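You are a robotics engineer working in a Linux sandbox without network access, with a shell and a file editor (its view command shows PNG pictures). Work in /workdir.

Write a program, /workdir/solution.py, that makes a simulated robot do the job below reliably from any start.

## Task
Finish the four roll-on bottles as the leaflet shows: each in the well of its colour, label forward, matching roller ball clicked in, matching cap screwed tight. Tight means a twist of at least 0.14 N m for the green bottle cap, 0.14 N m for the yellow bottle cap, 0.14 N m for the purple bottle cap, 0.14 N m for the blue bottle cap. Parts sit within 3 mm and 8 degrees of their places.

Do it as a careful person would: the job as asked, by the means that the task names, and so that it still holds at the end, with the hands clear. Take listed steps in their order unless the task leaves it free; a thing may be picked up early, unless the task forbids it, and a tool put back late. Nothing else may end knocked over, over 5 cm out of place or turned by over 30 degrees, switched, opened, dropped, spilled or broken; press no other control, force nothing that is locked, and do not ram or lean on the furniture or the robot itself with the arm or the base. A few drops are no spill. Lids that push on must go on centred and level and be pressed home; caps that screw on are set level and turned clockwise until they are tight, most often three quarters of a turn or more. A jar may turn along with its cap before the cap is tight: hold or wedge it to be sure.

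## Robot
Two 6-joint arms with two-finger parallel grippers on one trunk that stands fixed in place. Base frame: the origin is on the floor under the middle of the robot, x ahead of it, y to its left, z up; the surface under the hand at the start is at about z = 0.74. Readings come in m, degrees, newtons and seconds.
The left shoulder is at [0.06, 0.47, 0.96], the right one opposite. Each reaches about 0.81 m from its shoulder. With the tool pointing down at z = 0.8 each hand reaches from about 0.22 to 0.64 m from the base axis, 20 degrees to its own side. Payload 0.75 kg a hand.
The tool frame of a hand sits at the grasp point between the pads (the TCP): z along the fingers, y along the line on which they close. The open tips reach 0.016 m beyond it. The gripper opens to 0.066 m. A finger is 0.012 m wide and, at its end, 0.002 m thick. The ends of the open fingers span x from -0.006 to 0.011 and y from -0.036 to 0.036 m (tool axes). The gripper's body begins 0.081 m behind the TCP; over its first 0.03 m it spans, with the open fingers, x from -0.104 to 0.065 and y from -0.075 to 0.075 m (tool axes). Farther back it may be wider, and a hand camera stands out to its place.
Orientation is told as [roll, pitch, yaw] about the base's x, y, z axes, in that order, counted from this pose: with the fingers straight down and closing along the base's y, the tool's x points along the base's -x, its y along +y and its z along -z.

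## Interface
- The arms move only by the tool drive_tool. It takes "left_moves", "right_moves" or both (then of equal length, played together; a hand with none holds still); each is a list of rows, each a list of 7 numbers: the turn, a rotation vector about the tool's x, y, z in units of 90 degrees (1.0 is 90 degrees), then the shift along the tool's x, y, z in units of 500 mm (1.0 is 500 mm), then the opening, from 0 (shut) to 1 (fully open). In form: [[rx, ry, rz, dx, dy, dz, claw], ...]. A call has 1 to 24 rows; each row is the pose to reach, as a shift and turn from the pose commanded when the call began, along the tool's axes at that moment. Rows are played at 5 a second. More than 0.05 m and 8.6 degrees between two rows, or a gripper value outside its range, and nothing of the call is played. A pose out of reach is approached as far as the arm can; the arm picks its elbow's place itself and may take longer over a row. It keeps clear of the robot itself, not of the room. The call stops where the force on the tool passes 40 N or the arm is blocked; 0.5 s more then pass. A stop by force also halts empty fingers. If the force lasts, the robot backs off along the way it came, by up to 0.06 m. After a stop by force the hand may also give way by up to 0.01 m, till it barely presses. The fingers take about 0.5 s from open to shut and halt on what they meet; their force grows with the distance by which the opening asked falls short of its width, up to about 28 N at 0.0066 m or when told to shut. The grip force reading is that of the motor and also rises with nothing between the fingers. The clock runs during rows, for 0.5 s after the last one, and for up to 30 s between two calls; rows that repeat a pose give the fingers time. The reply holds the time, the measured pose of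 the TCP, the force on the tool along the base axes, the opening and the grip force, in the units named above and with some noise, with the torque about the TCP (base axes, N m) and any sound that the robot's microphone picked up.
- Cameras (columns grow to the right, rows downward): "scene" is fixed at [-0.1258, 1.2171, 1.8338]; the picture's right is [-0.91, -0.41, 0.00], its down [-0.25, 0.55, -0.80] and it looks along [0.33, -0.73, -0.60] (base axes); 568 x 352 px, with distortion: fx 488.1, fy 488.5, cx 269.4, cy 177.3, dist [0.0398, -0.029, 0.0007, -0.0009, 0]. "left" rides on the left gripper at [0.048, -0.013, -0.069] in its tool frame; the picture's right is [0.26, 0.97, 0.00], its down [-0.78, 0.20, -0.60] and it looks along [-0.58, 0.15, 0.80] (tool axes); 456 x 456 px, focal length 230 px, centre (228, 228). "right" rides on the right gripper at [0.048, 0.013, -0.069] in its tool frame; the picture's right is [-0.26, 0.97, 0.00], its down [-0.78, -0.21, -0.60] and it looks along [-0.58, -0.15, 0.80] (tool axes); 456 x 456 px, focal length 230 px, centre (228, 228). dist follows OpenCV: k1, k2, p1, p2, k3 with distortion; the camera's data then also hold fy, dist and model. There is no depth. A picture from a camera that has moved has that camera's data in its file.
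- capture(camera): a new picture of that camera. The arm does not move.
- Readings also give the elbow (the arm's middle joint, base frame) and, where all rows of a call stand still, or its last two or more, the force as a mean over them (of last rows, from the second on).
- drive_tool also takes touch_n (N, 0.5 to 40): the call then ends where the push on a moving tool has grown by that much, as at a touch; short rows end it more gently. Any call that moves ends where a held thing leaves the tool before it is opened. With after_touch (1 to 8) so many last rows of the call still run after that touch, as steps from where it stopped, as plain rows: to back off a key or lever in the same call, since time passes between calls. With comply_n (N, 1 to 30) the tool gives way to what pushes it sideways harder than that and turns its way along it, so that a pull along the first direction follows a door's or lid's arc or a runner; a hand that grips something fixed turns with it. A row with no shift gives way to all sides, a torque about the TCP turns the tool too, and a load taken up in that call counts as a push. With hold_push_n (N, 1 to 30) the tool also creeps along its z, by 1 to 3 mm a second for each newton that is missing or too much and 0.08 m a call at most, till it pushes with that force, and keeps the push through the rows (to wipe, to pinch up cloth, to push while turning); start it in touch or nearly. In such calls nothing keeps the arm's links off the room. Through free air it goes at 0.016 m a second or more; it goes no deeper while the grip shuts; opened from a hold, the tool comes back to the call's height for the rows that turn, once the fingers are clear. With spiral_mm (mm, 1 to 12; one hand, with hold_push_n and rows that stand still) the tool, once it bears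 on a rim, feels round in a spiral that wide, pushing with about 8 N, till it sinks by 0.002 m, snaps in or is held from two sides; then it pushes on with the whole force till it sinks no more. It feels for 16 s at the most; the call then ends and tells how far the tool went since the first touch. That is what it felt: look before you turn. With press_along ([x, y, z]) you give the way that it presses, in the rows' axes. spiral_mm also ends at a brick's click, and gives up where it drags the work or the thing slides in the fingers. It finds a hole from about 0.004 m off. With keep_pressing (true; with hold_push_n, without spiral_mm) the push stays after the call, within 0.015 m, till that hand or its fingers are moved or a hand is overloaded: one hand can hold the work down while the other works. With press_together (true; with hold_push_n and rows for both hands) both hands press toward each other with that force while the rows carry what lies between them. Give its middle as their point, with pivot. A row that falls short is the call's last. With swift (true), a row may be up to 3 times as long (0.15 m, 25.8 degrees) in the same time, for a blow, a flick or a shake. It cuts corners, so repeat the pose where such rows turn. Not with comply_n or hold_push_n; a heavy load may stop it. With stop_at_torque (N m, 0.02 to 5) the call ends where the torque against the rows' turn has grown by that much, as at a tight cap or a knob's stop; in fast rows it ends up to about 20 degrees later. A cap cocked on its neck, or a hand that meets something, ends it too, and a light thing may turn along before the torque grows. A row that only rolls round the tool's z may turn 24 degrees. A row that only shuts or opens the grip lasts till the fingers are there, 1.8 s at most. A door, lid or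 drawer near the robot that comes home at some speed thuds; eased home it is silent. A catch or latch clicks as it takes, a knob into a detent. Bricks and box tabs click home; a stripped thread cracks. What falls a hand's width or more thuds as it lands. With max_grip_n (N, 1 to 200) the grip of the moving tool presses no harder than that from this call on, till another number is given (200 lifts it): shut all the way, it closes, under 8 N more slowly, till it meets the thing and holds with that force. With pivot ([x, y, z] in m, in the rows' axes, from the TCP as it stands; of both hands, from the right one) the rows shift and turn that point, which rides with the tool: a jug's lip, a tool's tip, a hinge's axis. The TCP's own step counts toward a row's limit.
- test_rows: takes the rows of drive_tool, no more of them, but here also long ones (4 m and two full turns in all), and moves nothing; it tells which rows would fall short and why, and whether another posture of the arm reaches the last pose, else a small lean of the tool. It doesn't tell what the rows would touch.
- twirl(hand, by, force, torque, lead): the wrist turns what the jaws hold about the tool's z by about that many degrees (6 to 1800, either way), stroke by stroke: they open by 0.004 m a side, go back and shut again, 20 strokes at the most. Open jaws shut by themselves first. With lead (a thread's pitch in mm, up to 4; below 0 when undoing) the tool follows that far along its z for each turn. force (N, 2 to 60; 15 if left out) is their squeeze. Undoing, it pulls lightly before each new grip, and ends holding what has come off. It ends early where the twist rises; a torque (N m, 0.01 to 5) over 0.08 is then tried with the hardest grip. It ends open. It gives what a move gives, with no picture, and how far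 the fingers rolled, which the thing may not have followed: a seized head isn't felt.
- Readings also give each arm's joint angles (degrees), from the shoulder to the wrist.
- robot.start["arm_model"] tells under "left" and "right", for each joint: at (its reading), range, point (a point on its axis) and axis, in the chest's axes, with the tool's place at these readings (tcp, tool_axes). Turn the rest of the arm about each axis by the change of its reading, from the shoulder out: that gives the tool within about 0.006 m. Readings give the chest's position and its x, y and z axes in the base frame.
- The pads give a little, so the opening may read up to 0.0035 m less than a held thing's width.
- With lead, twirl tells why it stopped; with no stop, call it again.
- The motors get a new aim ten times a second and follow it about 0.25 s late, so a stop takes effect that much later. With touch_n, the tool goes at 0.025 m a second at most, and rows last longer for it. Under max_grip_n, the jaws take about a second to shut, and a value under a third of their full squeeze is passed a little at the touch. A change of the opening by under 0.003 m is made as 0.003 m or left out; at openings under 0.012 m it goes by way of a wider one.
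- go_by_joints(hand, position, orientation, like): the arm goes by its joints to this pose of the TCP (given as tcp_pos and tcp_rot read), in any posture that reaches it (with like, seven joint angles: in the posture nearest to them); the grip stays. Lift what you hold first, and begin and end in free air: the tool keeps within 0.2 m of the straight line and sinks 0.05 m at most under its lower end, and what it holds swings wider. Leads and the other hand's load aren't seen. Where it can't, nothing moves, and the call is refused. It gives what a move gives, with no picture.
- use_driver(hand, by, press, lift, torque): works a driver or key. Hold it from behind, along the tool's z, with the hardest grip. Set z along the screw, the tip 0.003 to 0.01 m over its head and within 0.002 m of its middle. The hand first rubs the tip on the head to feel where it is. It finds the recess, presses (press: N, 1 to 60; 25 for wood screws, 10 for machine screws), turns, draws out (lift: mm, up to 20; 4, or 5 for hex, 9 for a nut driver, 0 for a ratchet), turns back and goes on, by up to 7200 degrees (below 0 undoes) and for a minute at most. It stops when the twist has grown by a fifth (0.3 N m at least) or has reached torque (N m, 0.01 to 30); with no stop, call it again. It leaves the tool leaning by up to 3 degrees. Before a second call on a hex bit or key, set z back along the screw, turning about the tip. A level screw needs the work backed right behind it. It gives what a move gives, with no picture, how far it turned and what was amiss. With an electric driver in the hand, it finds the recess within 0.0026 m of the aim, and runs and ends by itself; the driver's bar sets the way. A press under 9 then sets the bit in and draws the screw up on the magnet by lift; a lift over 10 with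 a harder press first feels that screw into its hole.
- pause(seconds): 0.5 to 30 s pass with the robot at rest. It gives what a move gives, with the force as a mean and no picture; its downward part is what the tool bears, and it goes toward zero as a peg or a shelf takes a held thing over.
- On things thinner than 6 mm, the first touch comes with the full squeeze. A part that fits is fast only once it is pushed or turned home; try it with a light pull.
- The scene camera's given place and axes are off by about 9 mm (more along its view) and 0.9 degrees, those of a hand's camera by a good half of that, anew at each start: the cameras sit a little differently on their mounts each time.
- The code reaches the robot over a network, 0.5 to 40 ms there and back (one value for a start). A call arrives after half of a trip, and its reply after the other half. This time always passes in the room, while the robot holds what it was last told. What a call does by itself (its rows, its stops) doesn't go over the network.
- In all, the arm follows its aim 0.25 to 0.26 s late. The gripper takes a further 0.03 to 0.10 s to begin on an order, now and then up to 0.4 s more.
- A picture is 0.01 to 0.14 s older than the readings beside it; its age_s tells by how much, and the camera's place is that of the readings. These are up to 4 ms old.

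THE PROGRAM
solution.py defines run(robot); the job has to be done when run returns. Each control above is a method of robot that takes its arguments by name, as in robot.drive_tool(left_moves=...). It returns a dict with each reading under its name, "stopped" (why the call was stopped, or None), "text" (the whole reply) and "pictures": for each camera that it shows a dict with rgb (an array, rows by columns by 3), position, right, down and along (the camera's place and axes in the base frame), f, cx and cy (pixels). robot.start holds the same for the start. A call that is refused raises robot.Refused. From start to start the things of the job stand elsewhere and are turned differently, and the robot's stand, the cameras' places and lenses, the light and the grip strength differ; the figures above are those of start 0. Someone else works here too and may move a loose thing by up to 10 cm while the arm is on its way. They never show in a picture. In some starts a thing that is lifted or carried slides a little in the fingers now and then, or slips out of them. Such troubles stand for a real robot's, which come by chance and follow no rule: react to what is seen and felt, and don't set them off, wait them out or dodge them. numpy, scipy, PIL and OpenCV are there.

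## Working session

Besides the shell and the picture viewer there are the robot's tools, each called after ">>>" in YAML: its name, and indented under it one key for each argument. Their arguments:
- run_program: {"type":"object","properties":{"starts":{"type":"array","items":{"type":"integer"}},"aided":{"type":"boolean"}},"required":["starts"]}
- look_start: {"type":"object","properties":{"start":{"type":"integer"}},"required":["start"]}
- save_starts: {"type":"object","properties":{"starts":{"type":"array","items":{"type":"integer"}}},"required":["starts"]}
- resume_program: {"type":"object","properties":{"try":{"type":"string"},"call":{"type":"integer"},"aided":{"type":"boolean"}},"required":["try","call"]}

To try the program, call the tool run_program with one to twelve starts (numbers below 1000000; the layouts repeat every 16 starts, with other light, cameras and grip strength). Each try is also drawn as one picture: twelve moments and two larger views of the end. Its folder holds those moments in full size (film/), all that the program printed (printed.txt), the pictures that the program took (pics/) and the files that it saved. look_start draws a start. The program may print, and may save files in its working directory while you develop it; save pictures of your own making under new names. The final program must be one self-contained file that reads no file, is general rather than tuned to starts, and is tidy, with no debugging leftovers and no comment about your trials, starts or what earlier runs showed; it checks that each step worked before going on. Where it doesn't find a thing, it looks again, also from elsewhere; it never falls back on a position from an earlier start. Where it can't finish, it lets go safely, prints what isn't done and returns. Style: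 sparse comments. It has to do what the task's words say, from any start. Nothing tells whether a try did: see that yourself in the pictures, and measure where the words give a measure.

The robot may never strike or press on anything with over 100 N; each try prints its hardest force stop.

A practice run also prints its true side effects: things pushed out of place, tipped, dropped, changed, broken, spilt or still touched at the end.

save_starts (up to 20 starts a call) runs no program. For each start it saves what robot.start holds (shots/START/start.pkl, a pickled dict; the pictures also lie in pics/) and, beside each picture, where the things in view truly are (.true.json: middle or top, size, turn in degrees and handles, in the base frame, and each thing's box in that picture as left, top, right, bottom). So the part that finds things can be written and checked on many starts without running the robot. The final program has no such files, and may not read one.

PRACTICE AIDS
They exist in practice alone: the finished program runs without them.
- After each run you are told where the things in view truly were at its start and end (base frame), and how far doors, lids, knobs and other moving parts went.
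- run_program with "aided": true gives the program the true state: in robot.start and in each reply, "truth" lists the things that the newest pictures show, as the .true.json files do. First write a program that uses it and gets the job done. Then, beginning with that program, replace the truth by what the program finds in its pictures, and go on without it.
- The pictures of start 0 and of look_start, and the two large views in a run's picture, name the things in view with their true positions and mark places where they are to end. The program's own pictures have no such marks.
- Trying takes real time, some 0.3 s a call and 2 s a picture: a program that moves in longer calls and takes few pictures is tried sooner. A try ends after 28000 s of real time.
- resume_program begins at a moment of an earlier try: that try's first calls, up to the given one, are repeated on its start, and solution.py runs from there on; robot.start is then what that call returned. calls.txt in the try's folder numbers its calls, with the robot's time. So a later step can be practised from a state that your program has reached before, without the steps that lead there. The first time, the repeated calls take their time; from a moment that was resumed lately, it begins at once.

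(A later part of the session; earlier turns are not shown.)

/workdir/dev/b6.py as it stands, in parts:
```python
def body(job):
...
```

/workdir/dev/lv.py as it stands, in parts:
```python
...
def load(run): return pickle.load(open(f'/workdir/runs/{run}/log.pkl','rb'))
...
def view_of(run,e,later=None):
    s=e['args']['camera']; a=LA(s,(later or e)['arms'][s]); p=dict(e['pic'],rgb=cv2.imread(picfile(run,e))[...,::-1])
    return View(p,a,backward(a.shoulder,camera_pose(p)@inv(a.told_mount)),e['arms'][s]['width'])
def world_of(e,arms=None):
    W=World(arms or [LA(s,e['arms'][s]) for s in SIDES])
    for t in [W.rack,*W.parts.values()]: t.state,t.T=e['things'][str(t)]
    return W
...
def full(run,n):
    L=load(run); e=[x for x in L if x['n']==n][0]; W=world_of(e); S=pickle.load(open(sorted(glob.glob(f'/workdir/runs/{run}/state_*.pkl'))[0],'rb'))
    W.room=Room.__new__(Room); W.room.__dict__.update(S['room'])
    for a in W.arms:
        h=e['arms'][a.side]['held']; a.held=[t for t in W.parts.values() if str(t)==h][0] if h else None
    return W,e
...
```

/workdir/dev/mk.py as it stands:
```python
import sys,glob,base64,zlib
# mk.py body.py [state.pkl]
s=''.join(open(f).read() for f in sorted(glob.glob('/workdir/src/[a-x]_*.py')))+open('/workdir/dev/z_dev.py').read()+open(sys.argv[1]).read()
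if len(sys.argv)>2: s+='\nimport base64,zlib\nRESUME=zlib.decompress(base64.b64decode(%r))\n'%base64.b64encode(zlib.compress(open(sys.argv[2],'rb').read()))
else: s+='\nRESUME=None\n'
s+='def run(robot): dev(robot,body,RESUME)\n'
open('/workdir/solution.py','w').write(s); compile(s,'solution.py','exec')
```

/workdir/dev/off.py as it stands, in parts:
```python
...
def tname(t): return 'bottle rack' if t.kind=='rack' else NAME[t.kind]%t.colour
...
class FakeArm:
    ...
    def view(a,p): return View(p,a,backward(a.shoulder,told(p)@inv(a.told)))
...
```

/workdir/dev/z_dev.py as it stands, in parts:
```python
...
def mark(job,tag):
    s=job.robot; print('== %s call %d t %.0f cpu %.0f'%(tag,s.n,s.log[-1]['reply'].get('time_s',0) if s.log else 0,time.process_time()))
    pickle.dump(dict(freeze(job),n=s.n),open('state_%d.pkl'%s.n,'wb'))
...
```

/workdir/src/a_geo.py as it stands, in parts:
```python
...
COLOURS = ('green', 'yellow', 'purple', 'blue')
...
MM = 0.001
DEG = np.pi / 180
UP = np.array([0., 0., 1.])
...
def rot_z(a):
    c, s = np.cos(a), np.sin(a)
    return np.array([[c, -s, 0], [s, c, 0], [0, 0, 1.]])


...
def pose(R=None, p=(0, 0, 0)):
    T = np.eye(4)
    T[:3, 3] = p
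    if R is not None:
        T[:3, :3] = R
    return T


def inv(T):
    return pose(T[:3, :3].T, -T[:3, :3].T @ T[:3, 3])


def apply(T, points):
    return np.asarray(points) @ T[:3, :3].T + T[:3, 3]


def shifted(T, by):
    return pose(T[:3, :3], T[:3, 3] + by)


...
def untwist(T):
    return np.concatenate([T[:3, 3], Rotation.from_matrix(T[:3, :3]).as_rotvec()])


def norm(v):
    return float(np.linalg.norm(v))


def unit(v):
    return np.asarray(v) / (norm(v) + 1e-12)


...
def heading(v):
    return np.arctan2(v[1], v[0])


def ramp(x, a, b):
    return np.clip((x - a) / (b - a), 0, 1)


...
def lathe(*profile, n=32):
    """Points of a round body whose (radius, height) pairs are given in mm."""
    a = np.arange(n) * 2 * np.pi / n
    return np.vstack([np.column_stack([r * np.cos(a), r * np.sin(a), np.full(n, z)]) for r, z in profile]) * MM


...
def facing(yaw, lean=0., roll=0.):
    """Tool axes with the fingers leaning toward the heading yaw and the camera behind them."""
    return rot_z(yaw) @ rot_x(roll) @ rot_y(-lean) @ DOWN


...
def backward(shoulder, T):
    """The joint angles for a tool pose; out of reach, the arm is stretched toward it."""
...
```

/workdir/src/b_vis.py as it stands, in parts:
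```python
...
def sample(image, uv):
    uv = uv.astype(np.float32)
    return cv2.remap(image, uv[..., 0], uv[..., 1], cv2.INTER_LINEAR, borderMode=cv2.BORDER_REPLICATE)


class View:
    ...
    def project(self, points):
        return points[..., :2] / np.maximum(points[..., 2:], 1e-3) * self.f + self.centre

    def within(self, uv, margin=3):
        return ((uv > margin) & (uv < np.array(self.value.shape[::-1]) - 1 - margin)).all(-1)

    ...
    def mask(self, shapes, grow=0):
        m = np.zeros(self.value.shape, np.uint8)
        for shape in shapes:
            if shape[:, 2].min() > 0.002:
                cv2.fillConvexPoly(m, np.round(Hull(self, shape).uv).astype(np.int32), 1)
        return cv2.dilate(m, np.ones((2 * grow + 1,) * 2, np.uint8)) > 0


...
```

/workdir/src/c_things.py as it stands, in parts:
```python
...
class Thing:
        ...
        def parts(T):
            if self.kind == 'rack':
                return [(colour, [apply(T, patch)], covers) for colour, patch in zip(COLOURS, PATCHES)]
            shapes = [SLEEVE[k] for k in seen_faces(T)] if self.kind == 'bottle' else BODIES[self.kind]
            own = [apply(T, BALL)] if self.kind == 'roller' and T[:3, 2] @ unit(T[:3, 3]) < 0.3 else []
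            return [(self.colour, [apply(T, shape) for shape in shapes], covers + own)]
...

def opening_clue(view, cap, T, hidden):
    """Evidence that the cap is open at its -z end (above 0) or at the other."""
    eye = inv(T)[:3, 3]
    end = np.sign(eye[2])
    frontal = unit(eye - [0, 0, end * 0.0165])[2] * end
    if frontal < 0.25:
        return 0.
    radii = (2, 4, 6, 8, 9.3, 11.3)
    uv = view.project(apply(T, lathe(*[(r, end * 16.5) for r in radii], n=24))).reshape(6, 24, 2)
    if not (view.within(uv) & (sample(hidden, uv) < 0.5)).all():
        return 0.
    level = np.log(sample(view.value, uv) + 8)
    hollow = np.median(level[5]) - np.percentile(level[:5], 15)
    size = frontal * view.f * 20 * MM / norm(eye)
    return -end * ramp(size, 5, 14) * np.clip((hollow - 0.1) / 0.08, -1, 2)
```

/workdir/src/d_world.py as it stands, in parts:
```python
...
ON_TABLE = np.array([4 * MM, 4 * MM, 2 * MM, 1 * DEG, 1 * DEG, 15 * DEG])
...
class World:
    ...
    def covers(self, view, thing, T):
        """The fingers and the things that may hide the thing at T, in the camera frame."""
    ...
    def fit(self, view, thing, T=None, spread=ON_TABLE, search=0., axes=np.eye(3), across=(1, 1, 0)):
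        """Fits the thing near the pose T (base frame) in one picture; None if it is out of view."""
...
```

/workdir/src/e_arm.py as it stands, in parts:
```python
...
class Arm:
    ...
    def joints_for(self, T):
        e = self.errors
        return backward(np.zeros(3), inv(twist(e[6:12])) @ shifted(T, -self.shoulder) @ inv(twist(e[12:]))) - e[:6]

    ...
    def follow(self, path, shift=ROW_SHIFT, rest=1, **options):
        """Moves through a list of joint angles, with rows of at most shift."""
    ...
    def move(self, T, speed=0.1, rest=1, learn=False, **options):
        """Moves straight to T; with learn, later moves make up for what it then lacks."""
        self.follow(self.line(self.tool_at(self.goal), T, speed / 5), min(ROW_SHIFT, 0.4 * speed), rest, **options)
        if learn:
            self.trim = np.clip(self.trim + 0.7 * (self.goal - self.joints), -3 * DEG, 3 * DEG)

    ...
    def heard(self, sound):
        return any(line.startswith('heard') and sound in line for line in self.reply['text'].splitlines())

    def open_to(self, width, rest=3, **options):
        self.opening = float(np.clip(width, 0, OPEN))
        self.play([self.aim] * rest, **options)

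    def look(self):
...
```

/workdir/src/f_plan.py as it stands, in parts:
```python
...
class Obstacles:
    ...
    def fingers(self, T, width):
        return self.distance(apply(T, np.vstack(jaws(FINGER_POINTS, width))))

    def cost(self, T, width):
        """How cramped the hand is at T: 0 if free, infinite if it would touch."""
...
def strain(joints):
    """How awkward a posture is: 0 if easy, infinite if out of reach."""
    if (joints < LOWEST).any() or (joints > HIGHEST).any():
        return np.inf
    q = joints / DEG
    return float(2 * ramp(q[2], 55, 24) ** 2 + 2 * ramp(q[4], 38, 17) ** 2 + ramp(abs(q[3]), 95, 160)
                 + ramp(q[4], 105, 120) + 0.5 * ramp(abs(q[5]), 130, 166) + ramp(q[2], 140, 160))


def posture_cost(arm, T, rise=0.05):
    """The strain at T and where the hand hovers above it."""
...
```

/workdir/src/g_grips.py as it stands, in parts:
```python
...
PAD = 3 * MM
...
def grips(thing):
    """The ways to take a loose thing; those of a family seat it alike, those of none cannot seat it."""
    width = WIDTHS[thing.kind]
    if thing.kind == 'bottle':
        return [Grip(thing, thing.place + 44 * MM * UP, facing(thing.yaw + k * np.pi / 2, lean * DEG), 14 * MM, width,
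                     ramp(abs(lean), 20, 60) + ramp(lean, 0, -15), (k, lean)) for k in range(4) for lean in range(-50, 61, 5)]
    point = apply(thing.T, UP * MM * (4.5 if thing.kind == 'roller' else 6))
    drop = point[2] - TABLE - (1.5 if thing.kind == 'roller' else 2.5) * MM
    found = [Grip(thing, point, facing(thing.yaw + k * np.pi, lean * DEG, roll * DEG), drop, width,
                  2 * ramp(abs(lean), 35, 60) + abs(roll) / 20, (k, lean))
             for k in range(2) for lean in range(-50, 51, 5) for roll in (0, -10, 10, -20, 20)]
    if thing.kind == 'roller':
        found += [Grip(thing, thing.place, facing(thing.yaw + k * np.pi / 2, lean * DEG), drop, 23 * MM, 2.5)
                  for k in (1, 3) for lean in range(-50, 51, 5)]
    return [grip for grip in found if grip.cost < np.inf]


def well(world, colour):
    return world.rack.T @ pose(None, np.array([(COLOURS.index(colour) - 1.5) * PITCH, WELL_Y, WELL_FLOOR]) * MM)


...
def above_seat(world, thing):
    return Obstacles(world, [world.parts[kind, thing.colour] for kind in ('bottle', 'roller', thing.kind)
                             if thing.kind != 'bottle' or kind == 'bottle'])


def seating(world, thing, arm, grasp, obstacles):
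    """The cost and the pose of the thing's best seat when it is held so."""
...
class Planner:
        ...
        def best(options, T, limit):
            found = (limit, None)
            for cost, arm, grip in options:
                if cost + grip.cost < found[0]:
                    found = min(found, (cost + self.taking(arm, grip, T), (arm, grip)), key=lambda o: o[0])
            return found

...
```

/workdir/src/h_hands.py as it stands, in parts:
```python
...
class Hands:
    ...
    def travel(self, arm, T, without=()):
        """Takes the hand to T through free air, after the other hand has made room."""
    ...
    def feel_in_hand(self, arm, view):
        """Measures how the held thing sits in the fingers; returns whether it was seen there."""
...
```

View /workdir/v/a.png

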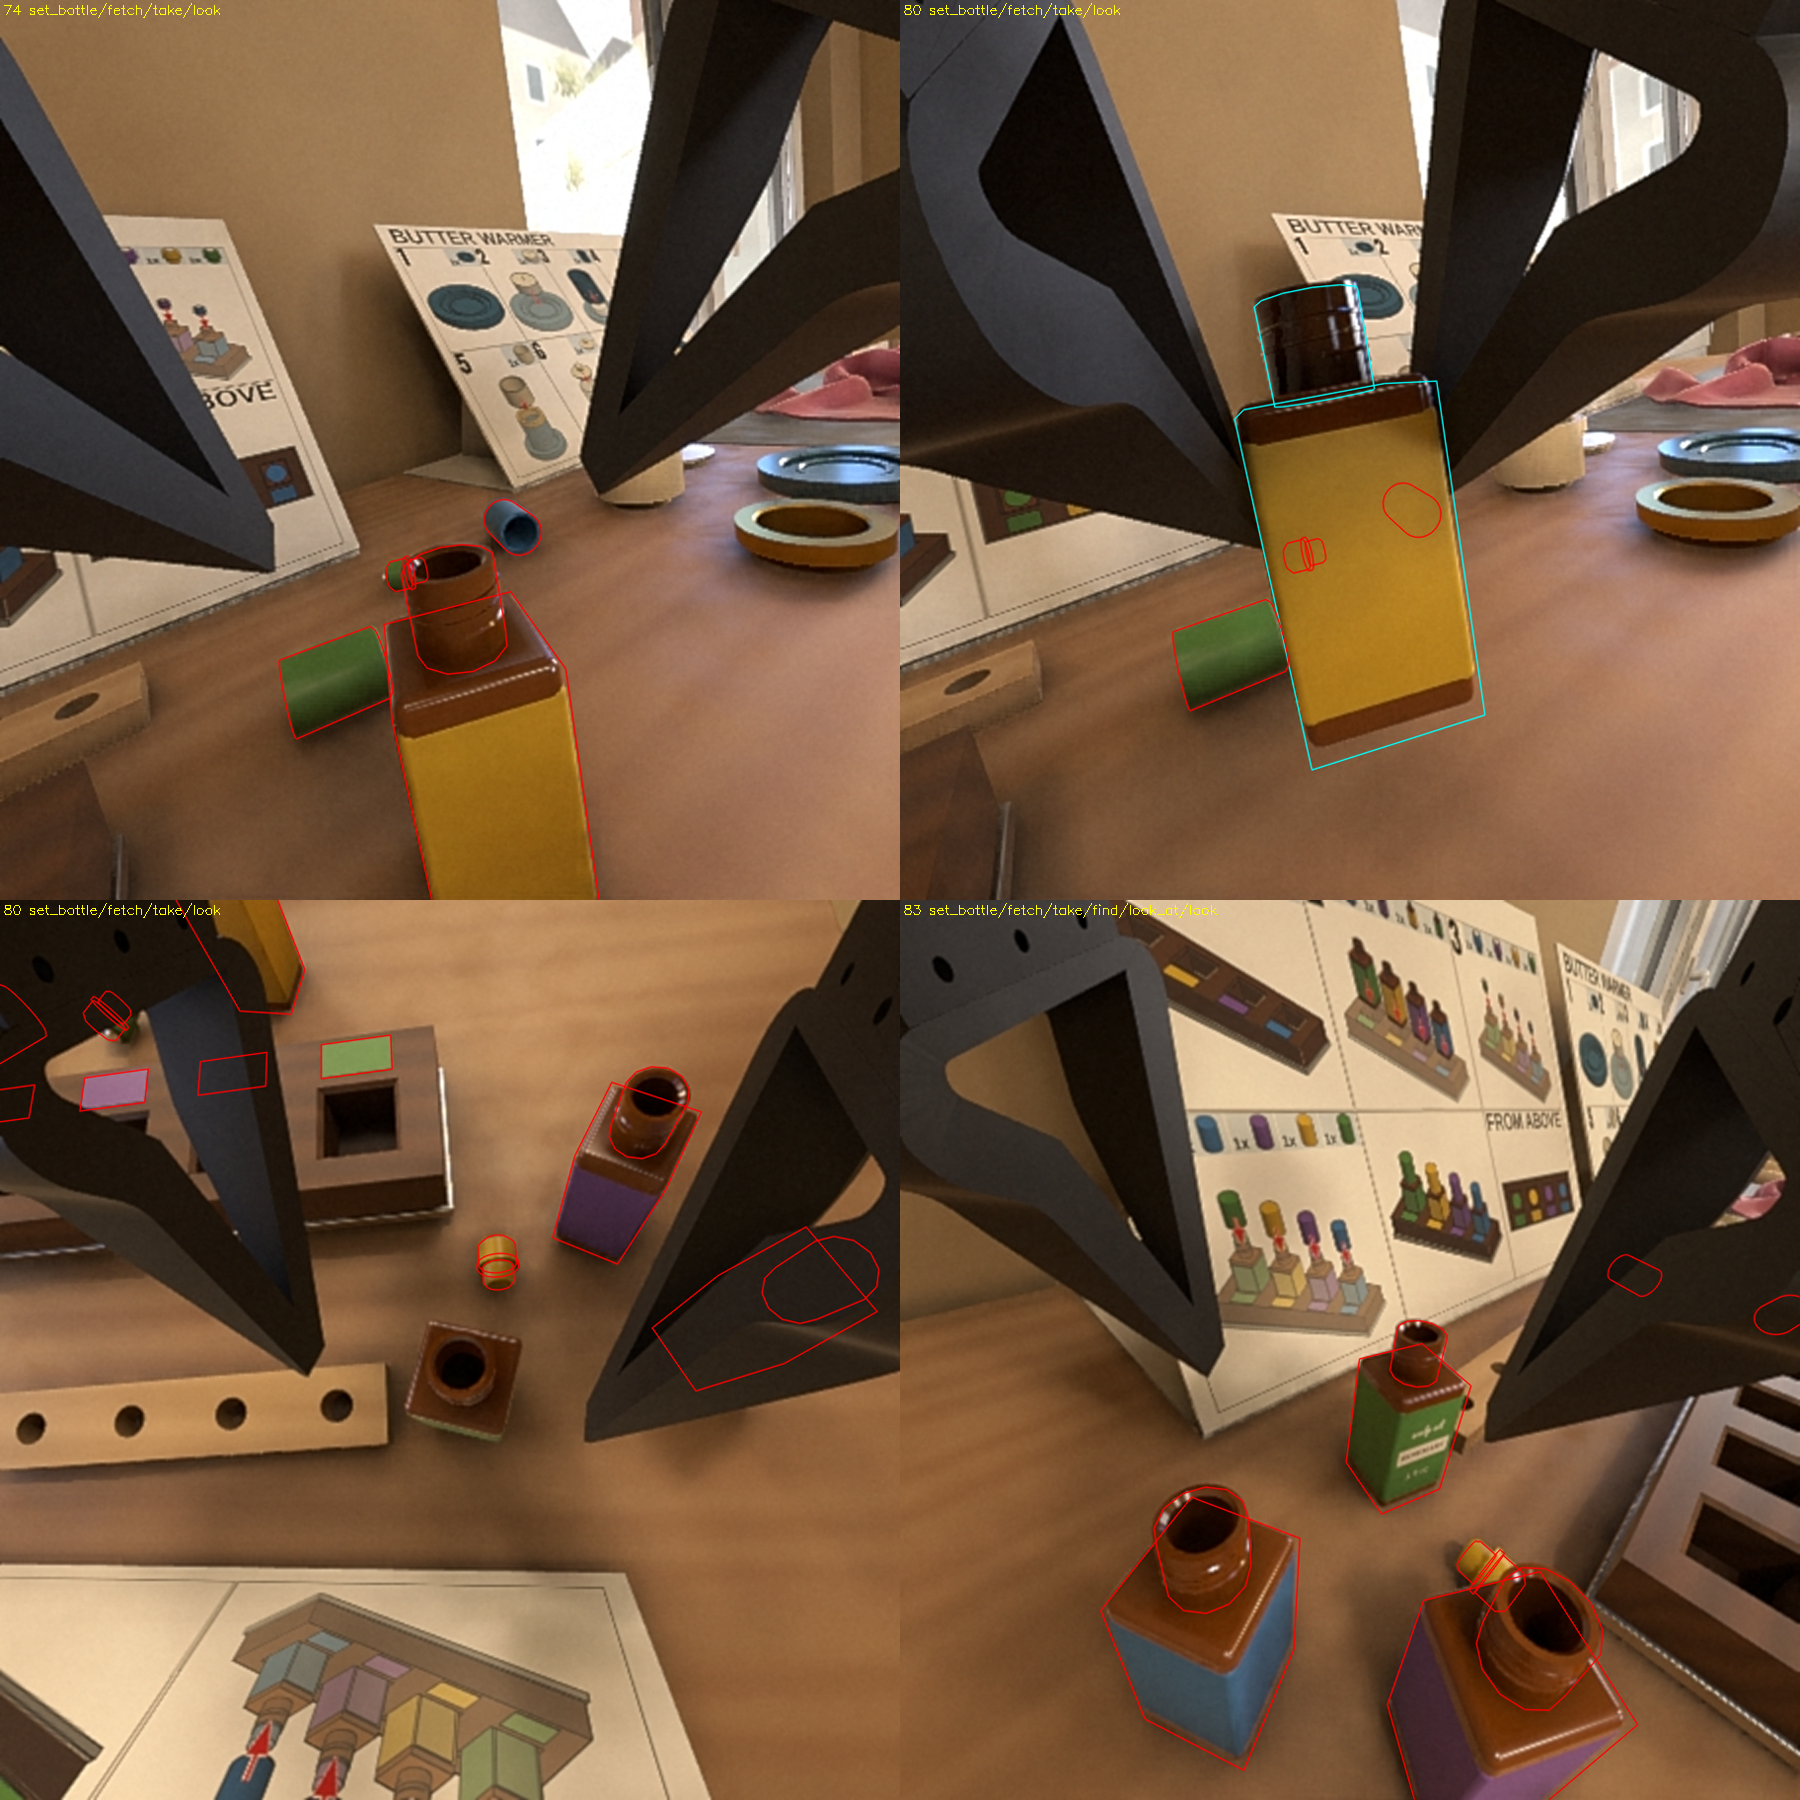

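```bash
cd /workdir; cat > dev/t29.py <<'E'
exec(open('/workdir/dev/lv.py').read().split("if __name__")[0])
W,e=full('013_start0',80); arm=W.arms[1]; t=arm.held
v=view_of('013_start0',e); v.arm=arm
T=well(W,'yellow')@inv(arm.grasp); o=above_seat(W,t)
print(arm.joints_for(T)/DEG,arm.joints_for(shifted(T,.05*UP))/DEG,posture_cost(arm,T),o.body(T),o.fingers(T,.039),seating(W,t,arm,arm.grasp,o)[0])
H=Hands.__new__(Hands); H.world=W; g=arm.grasp; print(H.feel_in_hand(arm,v),untwist(inv(g)@arm.grasp))
T=well(W,'yellow')@inv(arm.grasp)
print(arm.joints_for(T)/DEG,arm.joints_for(shifted(T,.05*UP))/DEG,posture_cost(arm,T),o.body(T),o.fingers(T,.039),seating(W,t,arm,arm.grasp,o)[0])
E
python3 dev/t29.py; python3 dev/lv.py 013_start1 388 405 | grep LOOK; python3 - <<'E'
import pickle,glob,numpy as np
np.set_printoptions(precision=1,suppress=True)
for st in (0,1,2,3,5,7):
    S=pickle.load(open(f'/workdir/runs/013_start{st}/state_48.pkl','rb')); L=pickle.load(open(f'/workdir/runs/013_start{st}/log.pkl','rb'))
    TR={t['name']:t for e in L[:48] for t in e['reply'].get('truth') or []}
    for t in S['things']:
        if t['kind']=='cap':
            tr=TR[t['colour']+' bottle cap']; y=np.degrees(np.arctan2(t['T'][1,2],t['T'][0,2]))
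            print(st,t['colour'],round(y),tr['yaw'],round((y-tr['yaw']+180)%360-180),np.array([c[0]*2 for c in t['clues'] if c[0]]))
print(tr)
E
```

```text
[ 44.39  66.64  40.73  41.97  49.77 -71.74] [ 44.41  61.79  40.64  39.01  53.42 -67.29] 0.42406088525981434 0.02009007550173003 0.005947939877999131 0.7290564761138262
True [-0.    0.    0.    0.02  0.05 -0.02]
[ 44.61  70.43  31.98  36.27  56.07 -65.59] [ 44.63  65.91  31.4   34.11  60.14 -61.84] inf 0.022187836142744666 0.003103258933492503 inf
388 LOOK left look
392 LOOK right set_cap/fetch/take/look
398 LOOK right set_cap/fetch/take/look
401 LOOK right set_cap/hover/look
405 LOOK right set_cap/look
0 green -102 77.0 -179 [0.2 0.2 0.3 0.1]
0 yellow 51 50.0 1 []
0 purple -40 -41.0 1 [0.3 0.5]
0 blue -23 157.0 -180 [0.7 0.3 0.5 1.2 0.6]
1 green -86 -87.0 1 [0.5 0.5 0.6 0.9 0.7]
1 yellow 35 -145.0 -180 [0.5 0.5 0.  0.4]
1 purple -56 123.0 -179 [0.5]
1 blue -160 19.0 -179 [0.8 0.6]
2 green -117 -117.0 0 [ 0.2  0.4 -0.1 -0.2 -0.2]
2 yellow 169 -11.0 -180 [0.1 0.4]
2 purple 89 -92.0 -179 [-0.8  0.9  1.2  0.3]
2 blue -72 109.0 179 [ 0.4  1.   0.7 -0.4 -1.2 -0.5]
3 green -21 159.0 -180 [ 0.4  0.4 -0.  -0.6]
3 yellow -34 -34.0 0 [ 0.   0.   0.   0.2  0.3 -0.1 -0. ]
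3 purple -109 70.0 -179 [ 0.4 -0.   0.1  0. ]
3 blue 17 -163.0 180 [ 0.4  0.5 -0.3 -0.1]
5 green 109 -71.0 180 [-0.8 -0.8  0.8  1.4  0.7]
5 yellow -170 10.0 180 [0.  0.7]
5 purple 18 -162.0 180 [0.]
5 blue -176 -176.0 0 [0.]
7 green -27 154.0 179 [0.6 1.  1.3 0.7 0.5]
7 yellow -26 -26.0 0 [0.2]
7 purple -103 77.0 -180 [0.3 0.7 0.3 0.7 0.1]
7 blue -94 85.0 -179 [ 0.7  1.1  0.8 -0.1  0.7  0.1]
{'name': 'blue bottle cap', 'centre': [0.524, -0.042, 0.752], 'size': [0.025, 0.025, 0.033], 'yaw': 85.0, 'tilt': 90, 'foot_top_z': [0.74, 0.765]}
```

```bash
cd /workdir; cat > dev/t30.py <<'E'
# collect rectified cap end views
exec(open('/workdir/dev/lv.py').read().split("if __name__")[0])
D=[]
for run in sys.argv[1:]:
    L=load(run); TR={}; 
    e48=[e for e in L if e['n']==50][0]
    for i,e in enumerate(L):
        for t in e['reply'].get('truth') or []: TR[t['name']]=t
        if e['name']!='capture': continue
        ref=e48 if e['n']<=48 else L[min(i+1,len(L)-1)]
        v=view_of(run,e,ref); W=world_of(ref)
        for c in COLOURS:
            t=W.parts['cap',c]; tr=TR.get(tname(t))
            if t.state!='loose' or not tr or tr['tilt']!=90 or norm(np.array(tr['centre'])-t.place)>.012: continue
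            f=W.fit(v,t,spread=ON_TABLE*.5)
            if not f or f.good<.5: continue
            eye=inv(f.T)[:3,3]; end=np.sign(eye[2]); frontal=unit(eye-[0,0,end*.0165])[2]*end
            if frontal<.25: continue
            hid=v.mask(W.covers(v,t,t.T),2).astype('f4')
            g=np.stack(np.meshgrid(np.linspace(-15,15,61),np.linspace(-15,15,61)),-1)
            a=np.arctan2(eye[1],eye[0]); P=np.dstack([g,np.full((61,61),end*16.5)])*MM@rot_z(a).T
            uv=v.project(apply(f.T,P)); r=np.linalg.norm(g,axis=2)
            if not (v.within(uv)&(sample(hid,uv)<.5))[r<11.5].all(): continue
            opened=np.cos(t.yaw+(end<0)*np.pi-tr['yaw']*DEG)>0
            D.append(dict(run=run,n=e['n'],c=c,frontal=frontal,size=frontal*v.f*20*MM/norm(eye),dist=norm(eye),open=opened,im=sample(v.rgb,uv),clue=-end*opening_clue(v,t,f.T,hid)))
pickle.dump(D,open('/workdir/dev/caps.pkl','wb')); print(len(D))
E
python3 dev/t30.py 013_start{0,1,2,3,5,7} 008_start{0,1}; python3 - <<'E'
import pickle,cv2,numpy as np
D=pickle.load(open('/workdir/dev/caps.pkl','rb'))
rows=[]
for op in (True,False):
    d=sorted([x for x in D if x['open']==op],key=lambda x:-x['size']); d=d[::max(1,len(d)//72)][:72]; ims=[]
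    for x in d:
        im=cv2.resize(np.clip(x['im']*200/np.percentile(x['im'].max(2),95),0,255).astype('u1'),(100,100))[...,::-1].copy()
        cv2.putText(im,'%d %.1f %.1f'%(x['size'],x['frontal'],x['clue']),(1,10),0,.38,(255,255,255),1); ims.append(im)
    ims+=[np.zeros((100,100,3),'u1')]*(72-len(ims))
    rows+=[np.hstack(ims[k:k+18]) for k in range(0,72,18)]+[np.full((10,1800,3),255,'u1')]
cv2.imwrite('/workdir/v/a.png',np.vstack(rows))
E
```

```text
230
```

View /workdir/v/a.png

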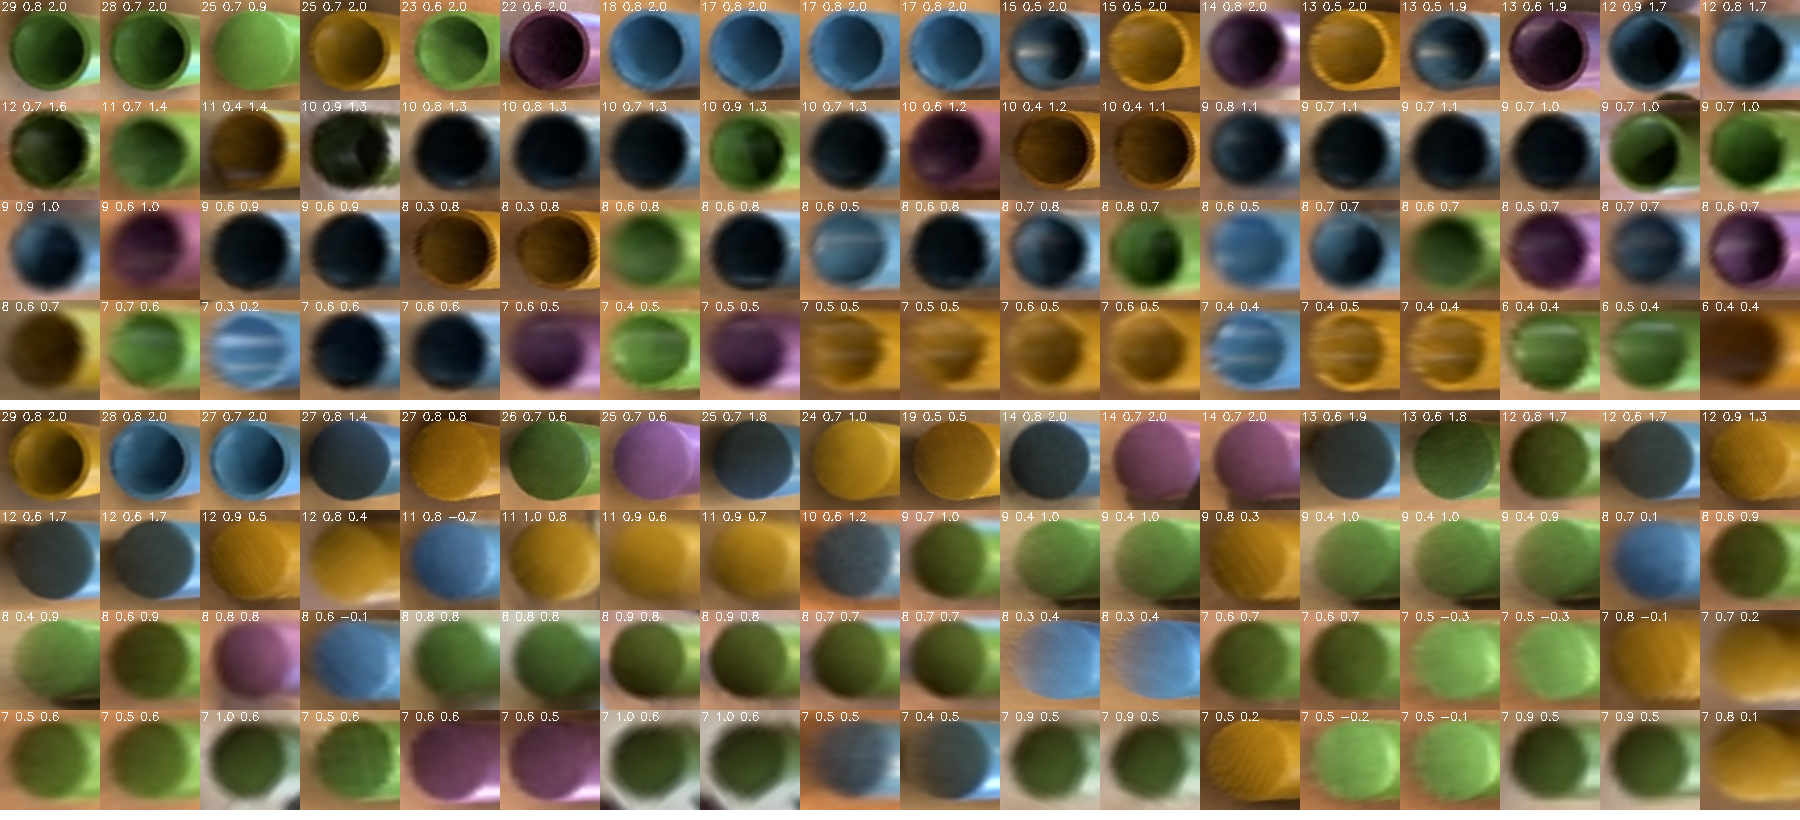

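```bash
cd /workdir; python3 - <<'E'
import pickle,cv2,numpy as np
D=pickle.load(open('/workdir/dev/caps.pkl','rb'))
g=np.stack(np.meshgrid(np.linspace(-15,15,61),np.linspace(-15,15,61)),-1); r=np.linalg.norm(g,axis=2)
for op in (True,False):
    print(op)
    for x in sorted([x for x in D if x['open']==op and x['size']>10.5],key=lambda x:-x['size']):
        l=np.log(cv2.GaussianBlur(x['im'],(0,0),1.5).mean(2)+8); m=r<9.3
        A=np.column_stack([g[m],np.ones(m.sum())]); c=np.linalg.lstsq(A,l[m],rcond=None)[0]
        res=l-(g@c[:2]+c[2])
        print(' ',x['run'][2:],x['n'],x['c'][0],'size %d fr %.1f'%(x['size'],x['frontal']),'range %.2f'%(np.percentile(l[m],95)-np.percentile(l[m],5)),'res %.3f'%res[m].std(),'grad',(c[:2]*20).round(2))
E
```

```text
True
  3_start3 362 g size 29 fr 0.8 range 1.15 res 0.097 grad [-1.47 -0.46]
  3_start3 360 g size 28 fr 0.7 range 1.24 res 0.087 grad [-1.61 -0.17]
  3_start3 381 g size 25 fr 0.7 range 0.45 res 0.033 grad [ 0.54 -0.19]
  3_start3 425 y size 25 fr 0.7 range 0.93 res 0.071 grad [-1.13 -0.52]
  3_start1 392 g size 23 fr 0.6 range 1.02 res 0.092 grad [-1.12  0.65]
  3_start3 487 p size 22 fr 0.6 range 1.02 res 0.102 grad [-1.39  0.18]
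  3_start3 452 b size 18 fr 0.8 range 1.03 res 0.076 grad [-1.15  0.56]
  3_start3 387 b size 17 fr 0.8 range 1.02 res 0.087 grad [-1.14  0.59]
  3_start3 381 b size 17 fr 0.8 range 0.90 res 0.083 grad [-1.1  0.4]
  3_start3 446 b size 17 fr 0.8 range 0.89 res 0.078 grad [-1.05  0.46]
  3_start7 56 b size 15 fr 0.5 range 1.74 res 0.209 grad [-2.27  0.48]
  3_start1 325 y size 15 fr 0.5 range 0.69 res 0.057 grad [-0.69 -0.59]
  3_start3 50 p size 14 fr 0.8 range 1.44 res 0.261 grad [-1.59  0.24]
  3_start1 319 y size 13 fr 0.5 range 0.68 res 0.041 grad [-0.58 -0.64]
  3_start7 50 b size 13 fr 0.5 range 1.48 res 0.165 grad [-1.84  0.62]
  3_start3 209 p size 13 fr 0.6 range 1.67 res 0.244 grad [-1.77 -0.9 ]
  3_start2 185 b size 12 fr 0.9 range 1.87 res 0.395 grad [-1.41 -0.88]
  3_start2 98 b size 12 fr 0.8 range 1.65 res 0.203 grad [-2.16 -0.84]
  8_start0 106 g size 12 fr 0.7 range 1.57 res 0.169 grad [-1.97  0.13]
  3_start5 45 g size 11 fr 0.7 range 0.94 res 0.155 grad [-0.72  0.71]
  3_start5 278 y size 11 fr 0.4 range 0.92 res 0.166 grad [-0.98  0.21]
  8_start0 108 g size 10 fr 0.9 range 1.09 res 0.238 grad [-0.91  0.04]
  8_start1 110 b size 10 fr 0.8 range 1.02 res 0.212 grad [-0.81  0.47]
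  8_start1 86 b size 10 fr 0.8 range 1.10 res 0.196 grad [-1.02  0.58]
  8_start1 108 b size 10 fr 0.7 range 1.01 res 0.167 grad [-1.08  0.35]
  3_start7 39 g size 10 fr 0.9 range 1.16 res 0.152 grad [-1.38 -0.44]
  8_start1 98 b size 10 fr 0.7 range 1.16 res 0.192 grad [-1.16  0.41]
False
  3_start3 427 y size 29 fr 0.8 range 1.02 res 0.091 grad [-1.26 -0.45]
  3_start3 542 b size 28 fr 0.8 range 1.09 res 0.083 grad [-1.34 -0.52]
  3_start3 540 b size 27 fr 0.7 range 1.18 res 0.088 grad [-1.46 -0.44]
  3_start3 536 b size 27 fr 0.8 range 0.46 res 0.039 grad [ 0.52 -0.26]
  3_start3 407 y size 27 fr 0.8 range 0.36 res 0.028 grad [0.4  0.26]
  3_start3 357 g size 26 fr 0.7 range 0.39 res 0.036 grad [ 0.5  -0.03]
  3_start3 504 p size 25 fr 0.7 range 0.50 res 0.044 grad [ 0.58 -0.18]
  3_start3 545 b size 25 fr 0.7 range 0.52 res 0.050 grad [0.45 0.45]
  3_start3 446 y size 24 fr 0.7 range 0.47 res 0.032 grad [ 0.59 -0.16]
  3_start3 431 y size 19 fr 0.5 range 0.40 res 0.034 grad [0.47 0.2 ]
  3_start5 50 b size 14 fr 0.8 range 0.42 res 0.029 grad [ 0.49 -0.21]
  3_start2 137 p size 14 fr 0.7 range 0.55 res 0.031 grad [ 0.59 -0.42]
  3_start2 150 p size 14 fr 0.7 range 0.54 res 0.025 grad [ 0.57 -0.43]
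  3_start3 133 b size 13 fr 0.6 range 0.22 res 0.026 grad [0.24 0.12]
  3_start3 274 g size 13 fr 0.6 range 0.48 res 0.030 grad [0.14 0.62]
  3_start1 180 g size 12 fr 0.8 range 0.53 res 0.037 grad [ 0.69 -0.01]
  3_start3 106 b size 12 fr 0.6 range 0.24 res 0.022 grad [ 0.28 -0.11]
  3_start3 371 y size 12 fr 0.9 range 0.54 res 0.047 grad [ 0.67 -0.18]
  3_start3 144 b size 12 fr 0.6 range 0.24 res 0.018 grad [0.28 0.06]
  3_start3 122 b size 12 fr 0.6 range 0.28 res 0.026 grad [ 0.34 -0.13]
  3_start3 365 y size 12 fr 0.9 range 0.51 res 0.036 grad [ 0.64 -0.2 ]
  3_start3 50 y size 12 fr 0.8 range 0.52 res 0.022 grad [0.39 0.55]
  3_start7 45 b size 11 fr 0.8 range 0.49 res 0.023 grad [ 0.58 -0.3 ]
  3_start3 387 y size 11 fr 1.0 range 0.55 res 0.033 grad [ 0.71 -0.17]
  3_start3 360 y size 11 fr 0.9 range 0.43 res 0.021 grad [ 0.34 -0.49]
  3_start3 362 y size 11 fr 0.9 range 0.52 res 0.025 grad [ 0.45 -0.53]
```

```bash
cd /workdir; python3 - <<'E'
import pickle,cv2,numpy as np
D=pickle.load(open('/workdir/dev/caps.pkl','rb'))
np.set_printoptions(precision=1,suppress=True,linewidth=200)
g=np.stack(np.meshgrid(np.linspace(-15,15,61),np.linspace(-15,15,61)),-1); r=np.linalg.norm(g,axis=2)
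for lo,hi in ((4,6),(6,7.5),(7.5,9),(9,11)):
  for op in (True,False):
    v=[]
    for x in [x for x in D if x['open']==op and lo<x['size']<=hi]:
        l=np.log(x['im'].mean(2)+8); m=r<8
        A=np.column_stack([g[m],np.ones(m.sum())]); c=np.linalg.lstsq(A,l[m],rcond=None)[0]; v.append(c[0]*20)
    print(lo,hi,op,np.sort(v))
E
```

```text
4 6 True [-1.5 -1.2 -0.9 -0.9 -0.8 -0.7 -0.5 -0.4 -0.4 -0.4 -0.3 -0.2 -0.2 -0.2 -0.1 -0.  -0.   0.1  0.2  0.2  0.4  0.4  0.4  0.5  0.5  0.6  0.7  0.7  0.7  0.9]
4 6 False [-0.3 -0.1 -0.1 -0.1 -0.  -0.   0.   0.   0.   0.1  0.1  0.1  0.1  0.1  0.2  0.2  0.2  0.2  0.3  0.4]
6 7.5 True [-0.8 -0.8 -0.6 -0.6 -0.6 -0.6 -0.6 -0.6 -0.5 -0.5 -0.5 -0.5 -0.3 -0.3 -0.3 -0.2 -0.2 -0.2 -0.1 -0.1  0. ]
6 7.5 False [-0.3  0.1  0.1  0.2  0.2  0.2  0.2  0.2  0.2  0.2  0.2  0.3  0.3  0.3  0.3  0.3  0.4  0.4  0.4  0.4  0.4  0.6  0.6  0.6  0.7]
7.5 9 True [-2.4 -2.3 -2.2 -1.5 -1.2 -1.2 -1.1 -0.9 -0.9 -0.9 -0.9 -0.8 -0.7 -0.6 -0.5 -0.5 -0.5 -0.4 -0.4]
7.5 9 False [-0.1  0.1  0.1  0.2  0.3  0.3  0.3  0.3  0.3  0.3  0.3  0.4  0.4  0.5  0.5  0.5  0.5  0.5  0.6  0.6  0.6  0.6  0.7  0.7  0.7  0.8]
9 11 True [-2.  -1.8 -1.8 -1.7 -1.4 -1.4 -1.3 -1.3 -1.3 -1.3 -1.2 -1.2 -1.1 -0.9 -0.9 -0.8 -0.8 -0.8 -0.5]
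9 11 False [-0.1 -0.1 -0.  -0.  -0.   0.5  0.6  0.7]
```

```bash
cd /workdir; cat > dev/ed.py <<'E'
def sub(f,a,b):
    f='/workdir/src/'+f; s=open(f).read(); assert s.count(a)==1,(f,a,s.count(a)); open(f,'w').write(s.replace(a,b))
def between(f,a,b,new):
    f='/workdir/src/'+f; s=open(f).read(); i=s.index(a); j=s.index(b,i) if b else len(s); open(f,'w').write(s[:i]+new+s[j:])
E
python3 - <<'E'
exec(open('/workdir/dev/ed.py').read())
between('c_things.py','def opening_clue',None,'''def opening_clue(view, cap, T, hidden):
    """Evidence that the cap is open at its -z end (above 0) or at the other; a hollow darkens toward its near rim."""
    eye = inv(T)[:3, 3]
    end = np.sign(eye[2])
    frontal = unit(eye - [0, 0, end * 0.0165])[2] * end
    points = lathe(*[(r, end * 16.5) for r in (3, 5, 6.5, 8, 11.3)], n=24)
    uv = view.project(apply(T, points))[None]
    if frontal < 0.3 or not (view.within(uv) & (sample(hidden, uv) < 0.5)).all():
        return 0.
    level = np.log(sample(view.rgb, uv)[0, :-24].mean(1) + 8)
    slope = np.polyfit(points[:-24, :2] @ unit(eye[:2]) / (20 * MM), level, 1)[0]
    size = frontal * view.f * 20 * MM / norm(eye)
    return end * ramp(size, 7, 18) * np.clip((slope + 0.15) / 0.3, -2, 1.5)


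''')
sub('f_plan.py',"+ ramp(q[4], 105, 120) +","+ 3 * ramp(q[1], 56, 68) ** 2 + ramp(q[4], 105, 120)\n                 +")
sub('g_grips.py',"(4.5 if thing.kind == 'roller' else 6)","6")
sub('g_grips.py',"ramp(abs(lean), 20, 60) + ramp(lean, 0, -15), (k, lean))","ramp(abs(lean), 20, 60) + 2 * ramp(lean, 0, -15), (k, lean))")
E
cat > dev/b7.py <<'E'

def turning_pose(top,yaw,lean):
    R=facing(yaw,lean)
    return pose(R,top-8*MM*UP-R@[PAD,0,5*MM])
def strokes(W,cap):
    top=cap.place+16.5*MM*UP; O=above_seat(W,cap); best=(0,None)
    for arm,lean in itertools.product(W.arms,np.radians([0,10,20,30,40,-10,-20,-30,-40])):
        yaws=heading(top-arm.shoulder)+(lean<0)*np.pi+np.arange(150,-151,-10)*DEG
        run=[]
        for yaw in yaws:
            T=turning_pose(top,yaw,lean); c=posture_cost(arm,T,.025)
            if c<3: c+=O.cost(T,.037)
            if c<3 and (not run or abs(arm.joints_for(T)-q).max()<25*DEG): run=(run+[(yaw,c)])[-19:]
            else: run=[]
            q=arm.joints_for(T)
            if len(run)>3:
                score=(len(run)-1)/(1+abs(lean)/(10*DEG))/(1+np.mean([c for _,c in run]))
                if score>best[0]: best=(score,(arm,lean,run[0][0],run[-1][0]))
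    return best[1]
def gauge(arm):
    aim=backward(arm.shoulder,arm.aim)
    return 'lag',((aim-arm.joints)/DEG).round(2),'Tz %.2f Tt %.2f'%(arm.torque[2],-arm.torque@arm.read[:3,2]),'F',arm.force,'w %.1f'%(arm.width/MM)
def screw(job,c,grip,limit,chunk=20):
    W=job.world; cap=W.parts['cap',c]; arm,lean,a,b=strokes(W,cap); print(c,arm.side,lean/DEG,a/DEG,b/DEG)
    top=cap.place+16.5*MM*UP; turned=0
    P=lambda y,d=0: turning_pose(top-(turned/(2*np.pi)*2.7*MM+d)*UP,y,lean)
    arm.opening=.037; job.travel(arm,shifted(P(a),.03*UP)); arm.move(shifted(P(a),.015*UP),learn=True)
    for k in range(20):
        arm.move(P(a),.04,learn=True); arm.open_to(0,1,max_grip_n=grip)
        y=a
        while y>b+1e-6:
            d=min(y-b,(chunk if turned>700*DEG else 90)*DEG); path=[]
            for s in range(int(np.ceil(d/(5*DEG)))):
                dd=d/np.ceil(d/(5*DEG)); y-=dd; turned+=dd; path.append(arm.joints_for(P(y,1*MM)))
            arm.follow(path,rest=2)
            print('  #%d %4.0f'%(job.robot.n,turned/DEG),(arm.tool-P(y))[:3,3]/MM,*gauge(arm),(tr(job,c+' bottle cap') or '  ')[:3],(tr(job,'bottle rack') or '  ')[:2])
            if abs(backward(arm.shoulder,arm.aim)-arm.joints)[5]>limit*DEG or turned>1300*DEG or arm.heard('crack'): return arm,P,y,b
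        arm.open_to(.037,1); arm.follow([arm.joints_for(P(y)) for y in np.linspace(b,a,int((a-b)/(7*DEG))+1)])
def body(job):
    for c in ('green','blue'):
        arm,P,y,b=screw(job,c,200,2.0); mark(job,c+' tight')
        arm.move(arm.tool); arm.open_to(.037,1); arm.look(); arm.move(shifted(arm.tool,.04*UP))
        print(tr(job,c+' bottle cap'),tr(job,c+' roll-on bottle'))
E
python3 dev/mk.py dev/b7.py runs/013_start3/state_580.pkl
```

```text
(no output)
```

>>> resume_program:
  try: "013_start3"
  call: 580
  aided: true

```text
start 3: the program ran to its end; ended at 1054 s after 78 calls; force stops 0; side effects: none; picture: runs/014_start3/film.png
truly, at the start (base frame, m): bottle rack middle [0.537, 0.163, 0.756], turned -89.0 degrees; green roll-on bottle middle [0.494, -0.034, 0.777], turned 98.0 degrees; yellow roll-on bottle middle [0.437, 0.214, 0.777], turned 127.0 degrees; purple roll-on bottle middle [0.336, 0.14, 0.777], turned -28.0 degrees; blue roll-on bottle middle [0.379, 0.303, 0.777], turned -135.0 degrees; green roller ball insert middle [0.594, -0.076, 0.748], turned 32.0 degrees; green bottle cap middle [0.351, -0.129, 0.752], turned 159.0 degrees; yellow roller ball insert middle [0.536, 0.331, 0.749], turned 8.0 degrees; yellow bottle cap middle [0.62, -0.213, 0.752], turned -34.0 degrees; purple roller ball insert middle [0.512, -0.081, 0.749], turned 5.0 degrees; purple bottle cap middle [0.477, -0.195, 0.752], turned 70.0 degrees; blue roller ball insert middle [0.421, -0.072, 0.748], turned 118.0 degrees; blue bottle cap middle [0.419, 0.122, 0.752], turned -163.0 degrees; warmer chimney middle [0.39, -0.32, 0.767], turned -90.0 degrees; brass collar middle [0.485, -0.285, 0.747], turned -90.0 degrees; tea light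 middle [0.38, -0.41, 0.748], turned -90.0 degrees
truly, at the end (base frame, m): bottle rack middle [0.537, 0.162, 0.756], turned -89.0 degrees; green roll-on bottle middle [0.542, 0.245, 0.787], turned -91.0 degrees; yellow roll-on bottle middle [0.543, 0.19, 0.787], turned -89.0 degrees; purple roll-on bottle middle [0.544, 0.135, 0.787], turned -89.0 degrees; blue roll-on bottle middle [0.544, 0.08, 0.787], turned -90.0 degrees; green bottle cap middle [0.542, 0.245, 0.825], turned 171.0 degrees; yellow bottle cap middle [0.543, 0.19, 0.831], turned -155.0 degrees; purple bottle cap middle [0.544, 0.135, 0.831], turned -155.0 degrees; blue bottle cap middle [0.544, 0.08, 0.826], turned -105.0 degrees; roller holder middle [0.625, 0.06, 0.746], turned -90.0 degrees; roll-on leaflet middle [0.77, 0.076, 0.873], turned -87.0 degrees; tea light middle [0.38, -0.41, 0.748], turned -90.0 degrees; warmer chimney middle [0.39, -0.32, 0.767], turned -90.0 degrees; warmer base middle [0.5, -0.39, 0.747], turned -90.0 degrees; brass collar middle [0.485, -0.285, 0.747], turned -90.0 degrees; melting cup middle [0.59, -0.315, 0.762], turned -90.0 degrees
z 0.35 Tt 0.35 F [-8.1  2.7 -0.7] w 23.8 ([0.543, 0.245, 0.826], 170.0, 1) ([0.537, 0.162, 0.756], -89.0)
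== green tight call 614 t 957 cpu 2
([0.542, 0.245, 0.825], 171.0, 0, [0.809, 0.842]) ([0.542, 0.245, 0.787], -91.0, 0, [0.75, 0.824])
blue left 20.0 21.68348577425291 -98.31651422574708
  #623   90 [-1.4 -0.9 -1.3] lag [ 0.3 -0.4 -0.9 -0.2 -0.1  0.3] Tz 0.05 Tt 0.02 F [-8.8  5.2  0.6] w 23.3 ([0.543, 0.08, 0.831], 157.0, 1) ([0.537, 0.162, 0.756], -89.0)
  #624  120 [-0.7 -1.4 -1.4] lag [ 0.3 -1.   0.2 -0.1 -0.8  0.8] Tz 0.05 Tt 0.06 F [-11.5   6.3   1.9] w 23.3 ([0.544, 0.08, 0.831], 128.0, 0) ([0.537, 0.162, 0.756], -89.0)
  #629  210 [-0.7 -1.8  2.1] lag [ 0.2 -0.3 -0.4  0.2 -0.3  0.7] Tz 0.05 Tt 0.08 F [-9.8  5.3  3.7] w 23.3 ([0.544, 0.08, 0.83], 38.0, 1) ([0.537, 0.162, 0.756], -89.0)
  #630  240 [-1.2 -2.5  1.9] lag [ 0.3 -0.5 -0.  -0.  -0.6  1.1] Tz 0.10 Tt 0.15 F [-11.1   7.1   4.7] w 23.3 ([0.544, 0.079, 0.83], 9.0, 1) ([0.537, 0.162, 0.756], -89.0)
  #635  330 [-0.4 -1.1 -0.8] lag [ 0.2 -0.6 -0.8 -0.5  0.   0.5] Tz -0.01 Tt -0.03 F [-4.7  3.6 -0.3] w 23.4 ([0.544, 0.08, 0.832], -81.0, 0) ([0.537, 0.162, 0.756], -89.0)
  #636  360 [-0.4 -1.7 -1.7] lag [ 0.2 -0.7 -0.7 -0.2 -0.1  0.2] Tz 0.06 Tt 0.01 F [-9.9  6.1  0.1] w 23.4 ([0.545, 0.08, 0.831], -111.0, 1) ([0.537, 0.162, 0.756], -89.0)
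  #641  450 [-2.4 -2.5  0.2] lag [ 0.4 -0.5 -0.8 -0.4 -0.   0.7] Tz 0.08 Tt 0.07 F [-7.4  4.3  0.9] w 23.6 ([0.542, 0.079, 0.828], 161.0, 2) ([0.537, 0.162, 0.756], -89.0)
  #642  480 [-2.2 -2.6  0.1] lag [ 0.4 -1.1  0.3 -0.3 -0.9  1.3] Tz 0.13 Tt 0.14 F [-11.7   7.8   0.3] w 23.5 ([0.543, 0.079, 0.828], 131.0, 2) ([0.537, 0.162, 0.756], -89.0)
  #647  570 [-1.6 -1.1  0.2] lag [ 0.2 -0.5 -0.9 -0.2  0.   0.2] Tz 0.05 Tt 0.00 F [-8.2  5.2 -0.1] w 23.5 ([0.543, 0.079, 0.828], 41.0, 1) ([0.537, 0.162, 0.756], -89.0)
  #648  600 [-1.7 -1.1 -0.7] lag [ 0.3 -0.7 -0.9 -0.3 -0.1  0.5] Tz 0.06 Tt 0.02 F [-10.8   6.6  -0.1] w 23.5 ([0.543, 0.08, 0.827], 11.0, 1) ([0.537, 0.162, 0.756], -89.0)
  #653  690 [ 0.1 -2.1  2.8] lag [ 0.1 -0.4 -0.5 -0.  -0.5  0.7] Tz 0.04 Tt 0.05 F [-10.4   5.8   3.3] w 23.5 ([0.545, 0.079, 0.826], -78.0, 1) ([0.537, 0.162, 0.756], -89.0)
  #654  720 [-0.4 -2.7  3.1] lag [ 0.2 -0.9  0.7 -0.1 -1.1  2.4] Tz 0.30 Tt 0.30 F [-12.2   6.6   4. ] w 23.5 ([0.544, 0.078, 0.826], -107.0, 2) ([0.537, 0.162, 0.756], -89.0)
== blue tight call 654 t 1050 cpu 2
([0.544, 0.08, 0.826], -105.0, 0, [0.809, 0.842]) ([0.544, 0.08, 0.787], -90.0, 0, [0.75, 0.824])
```

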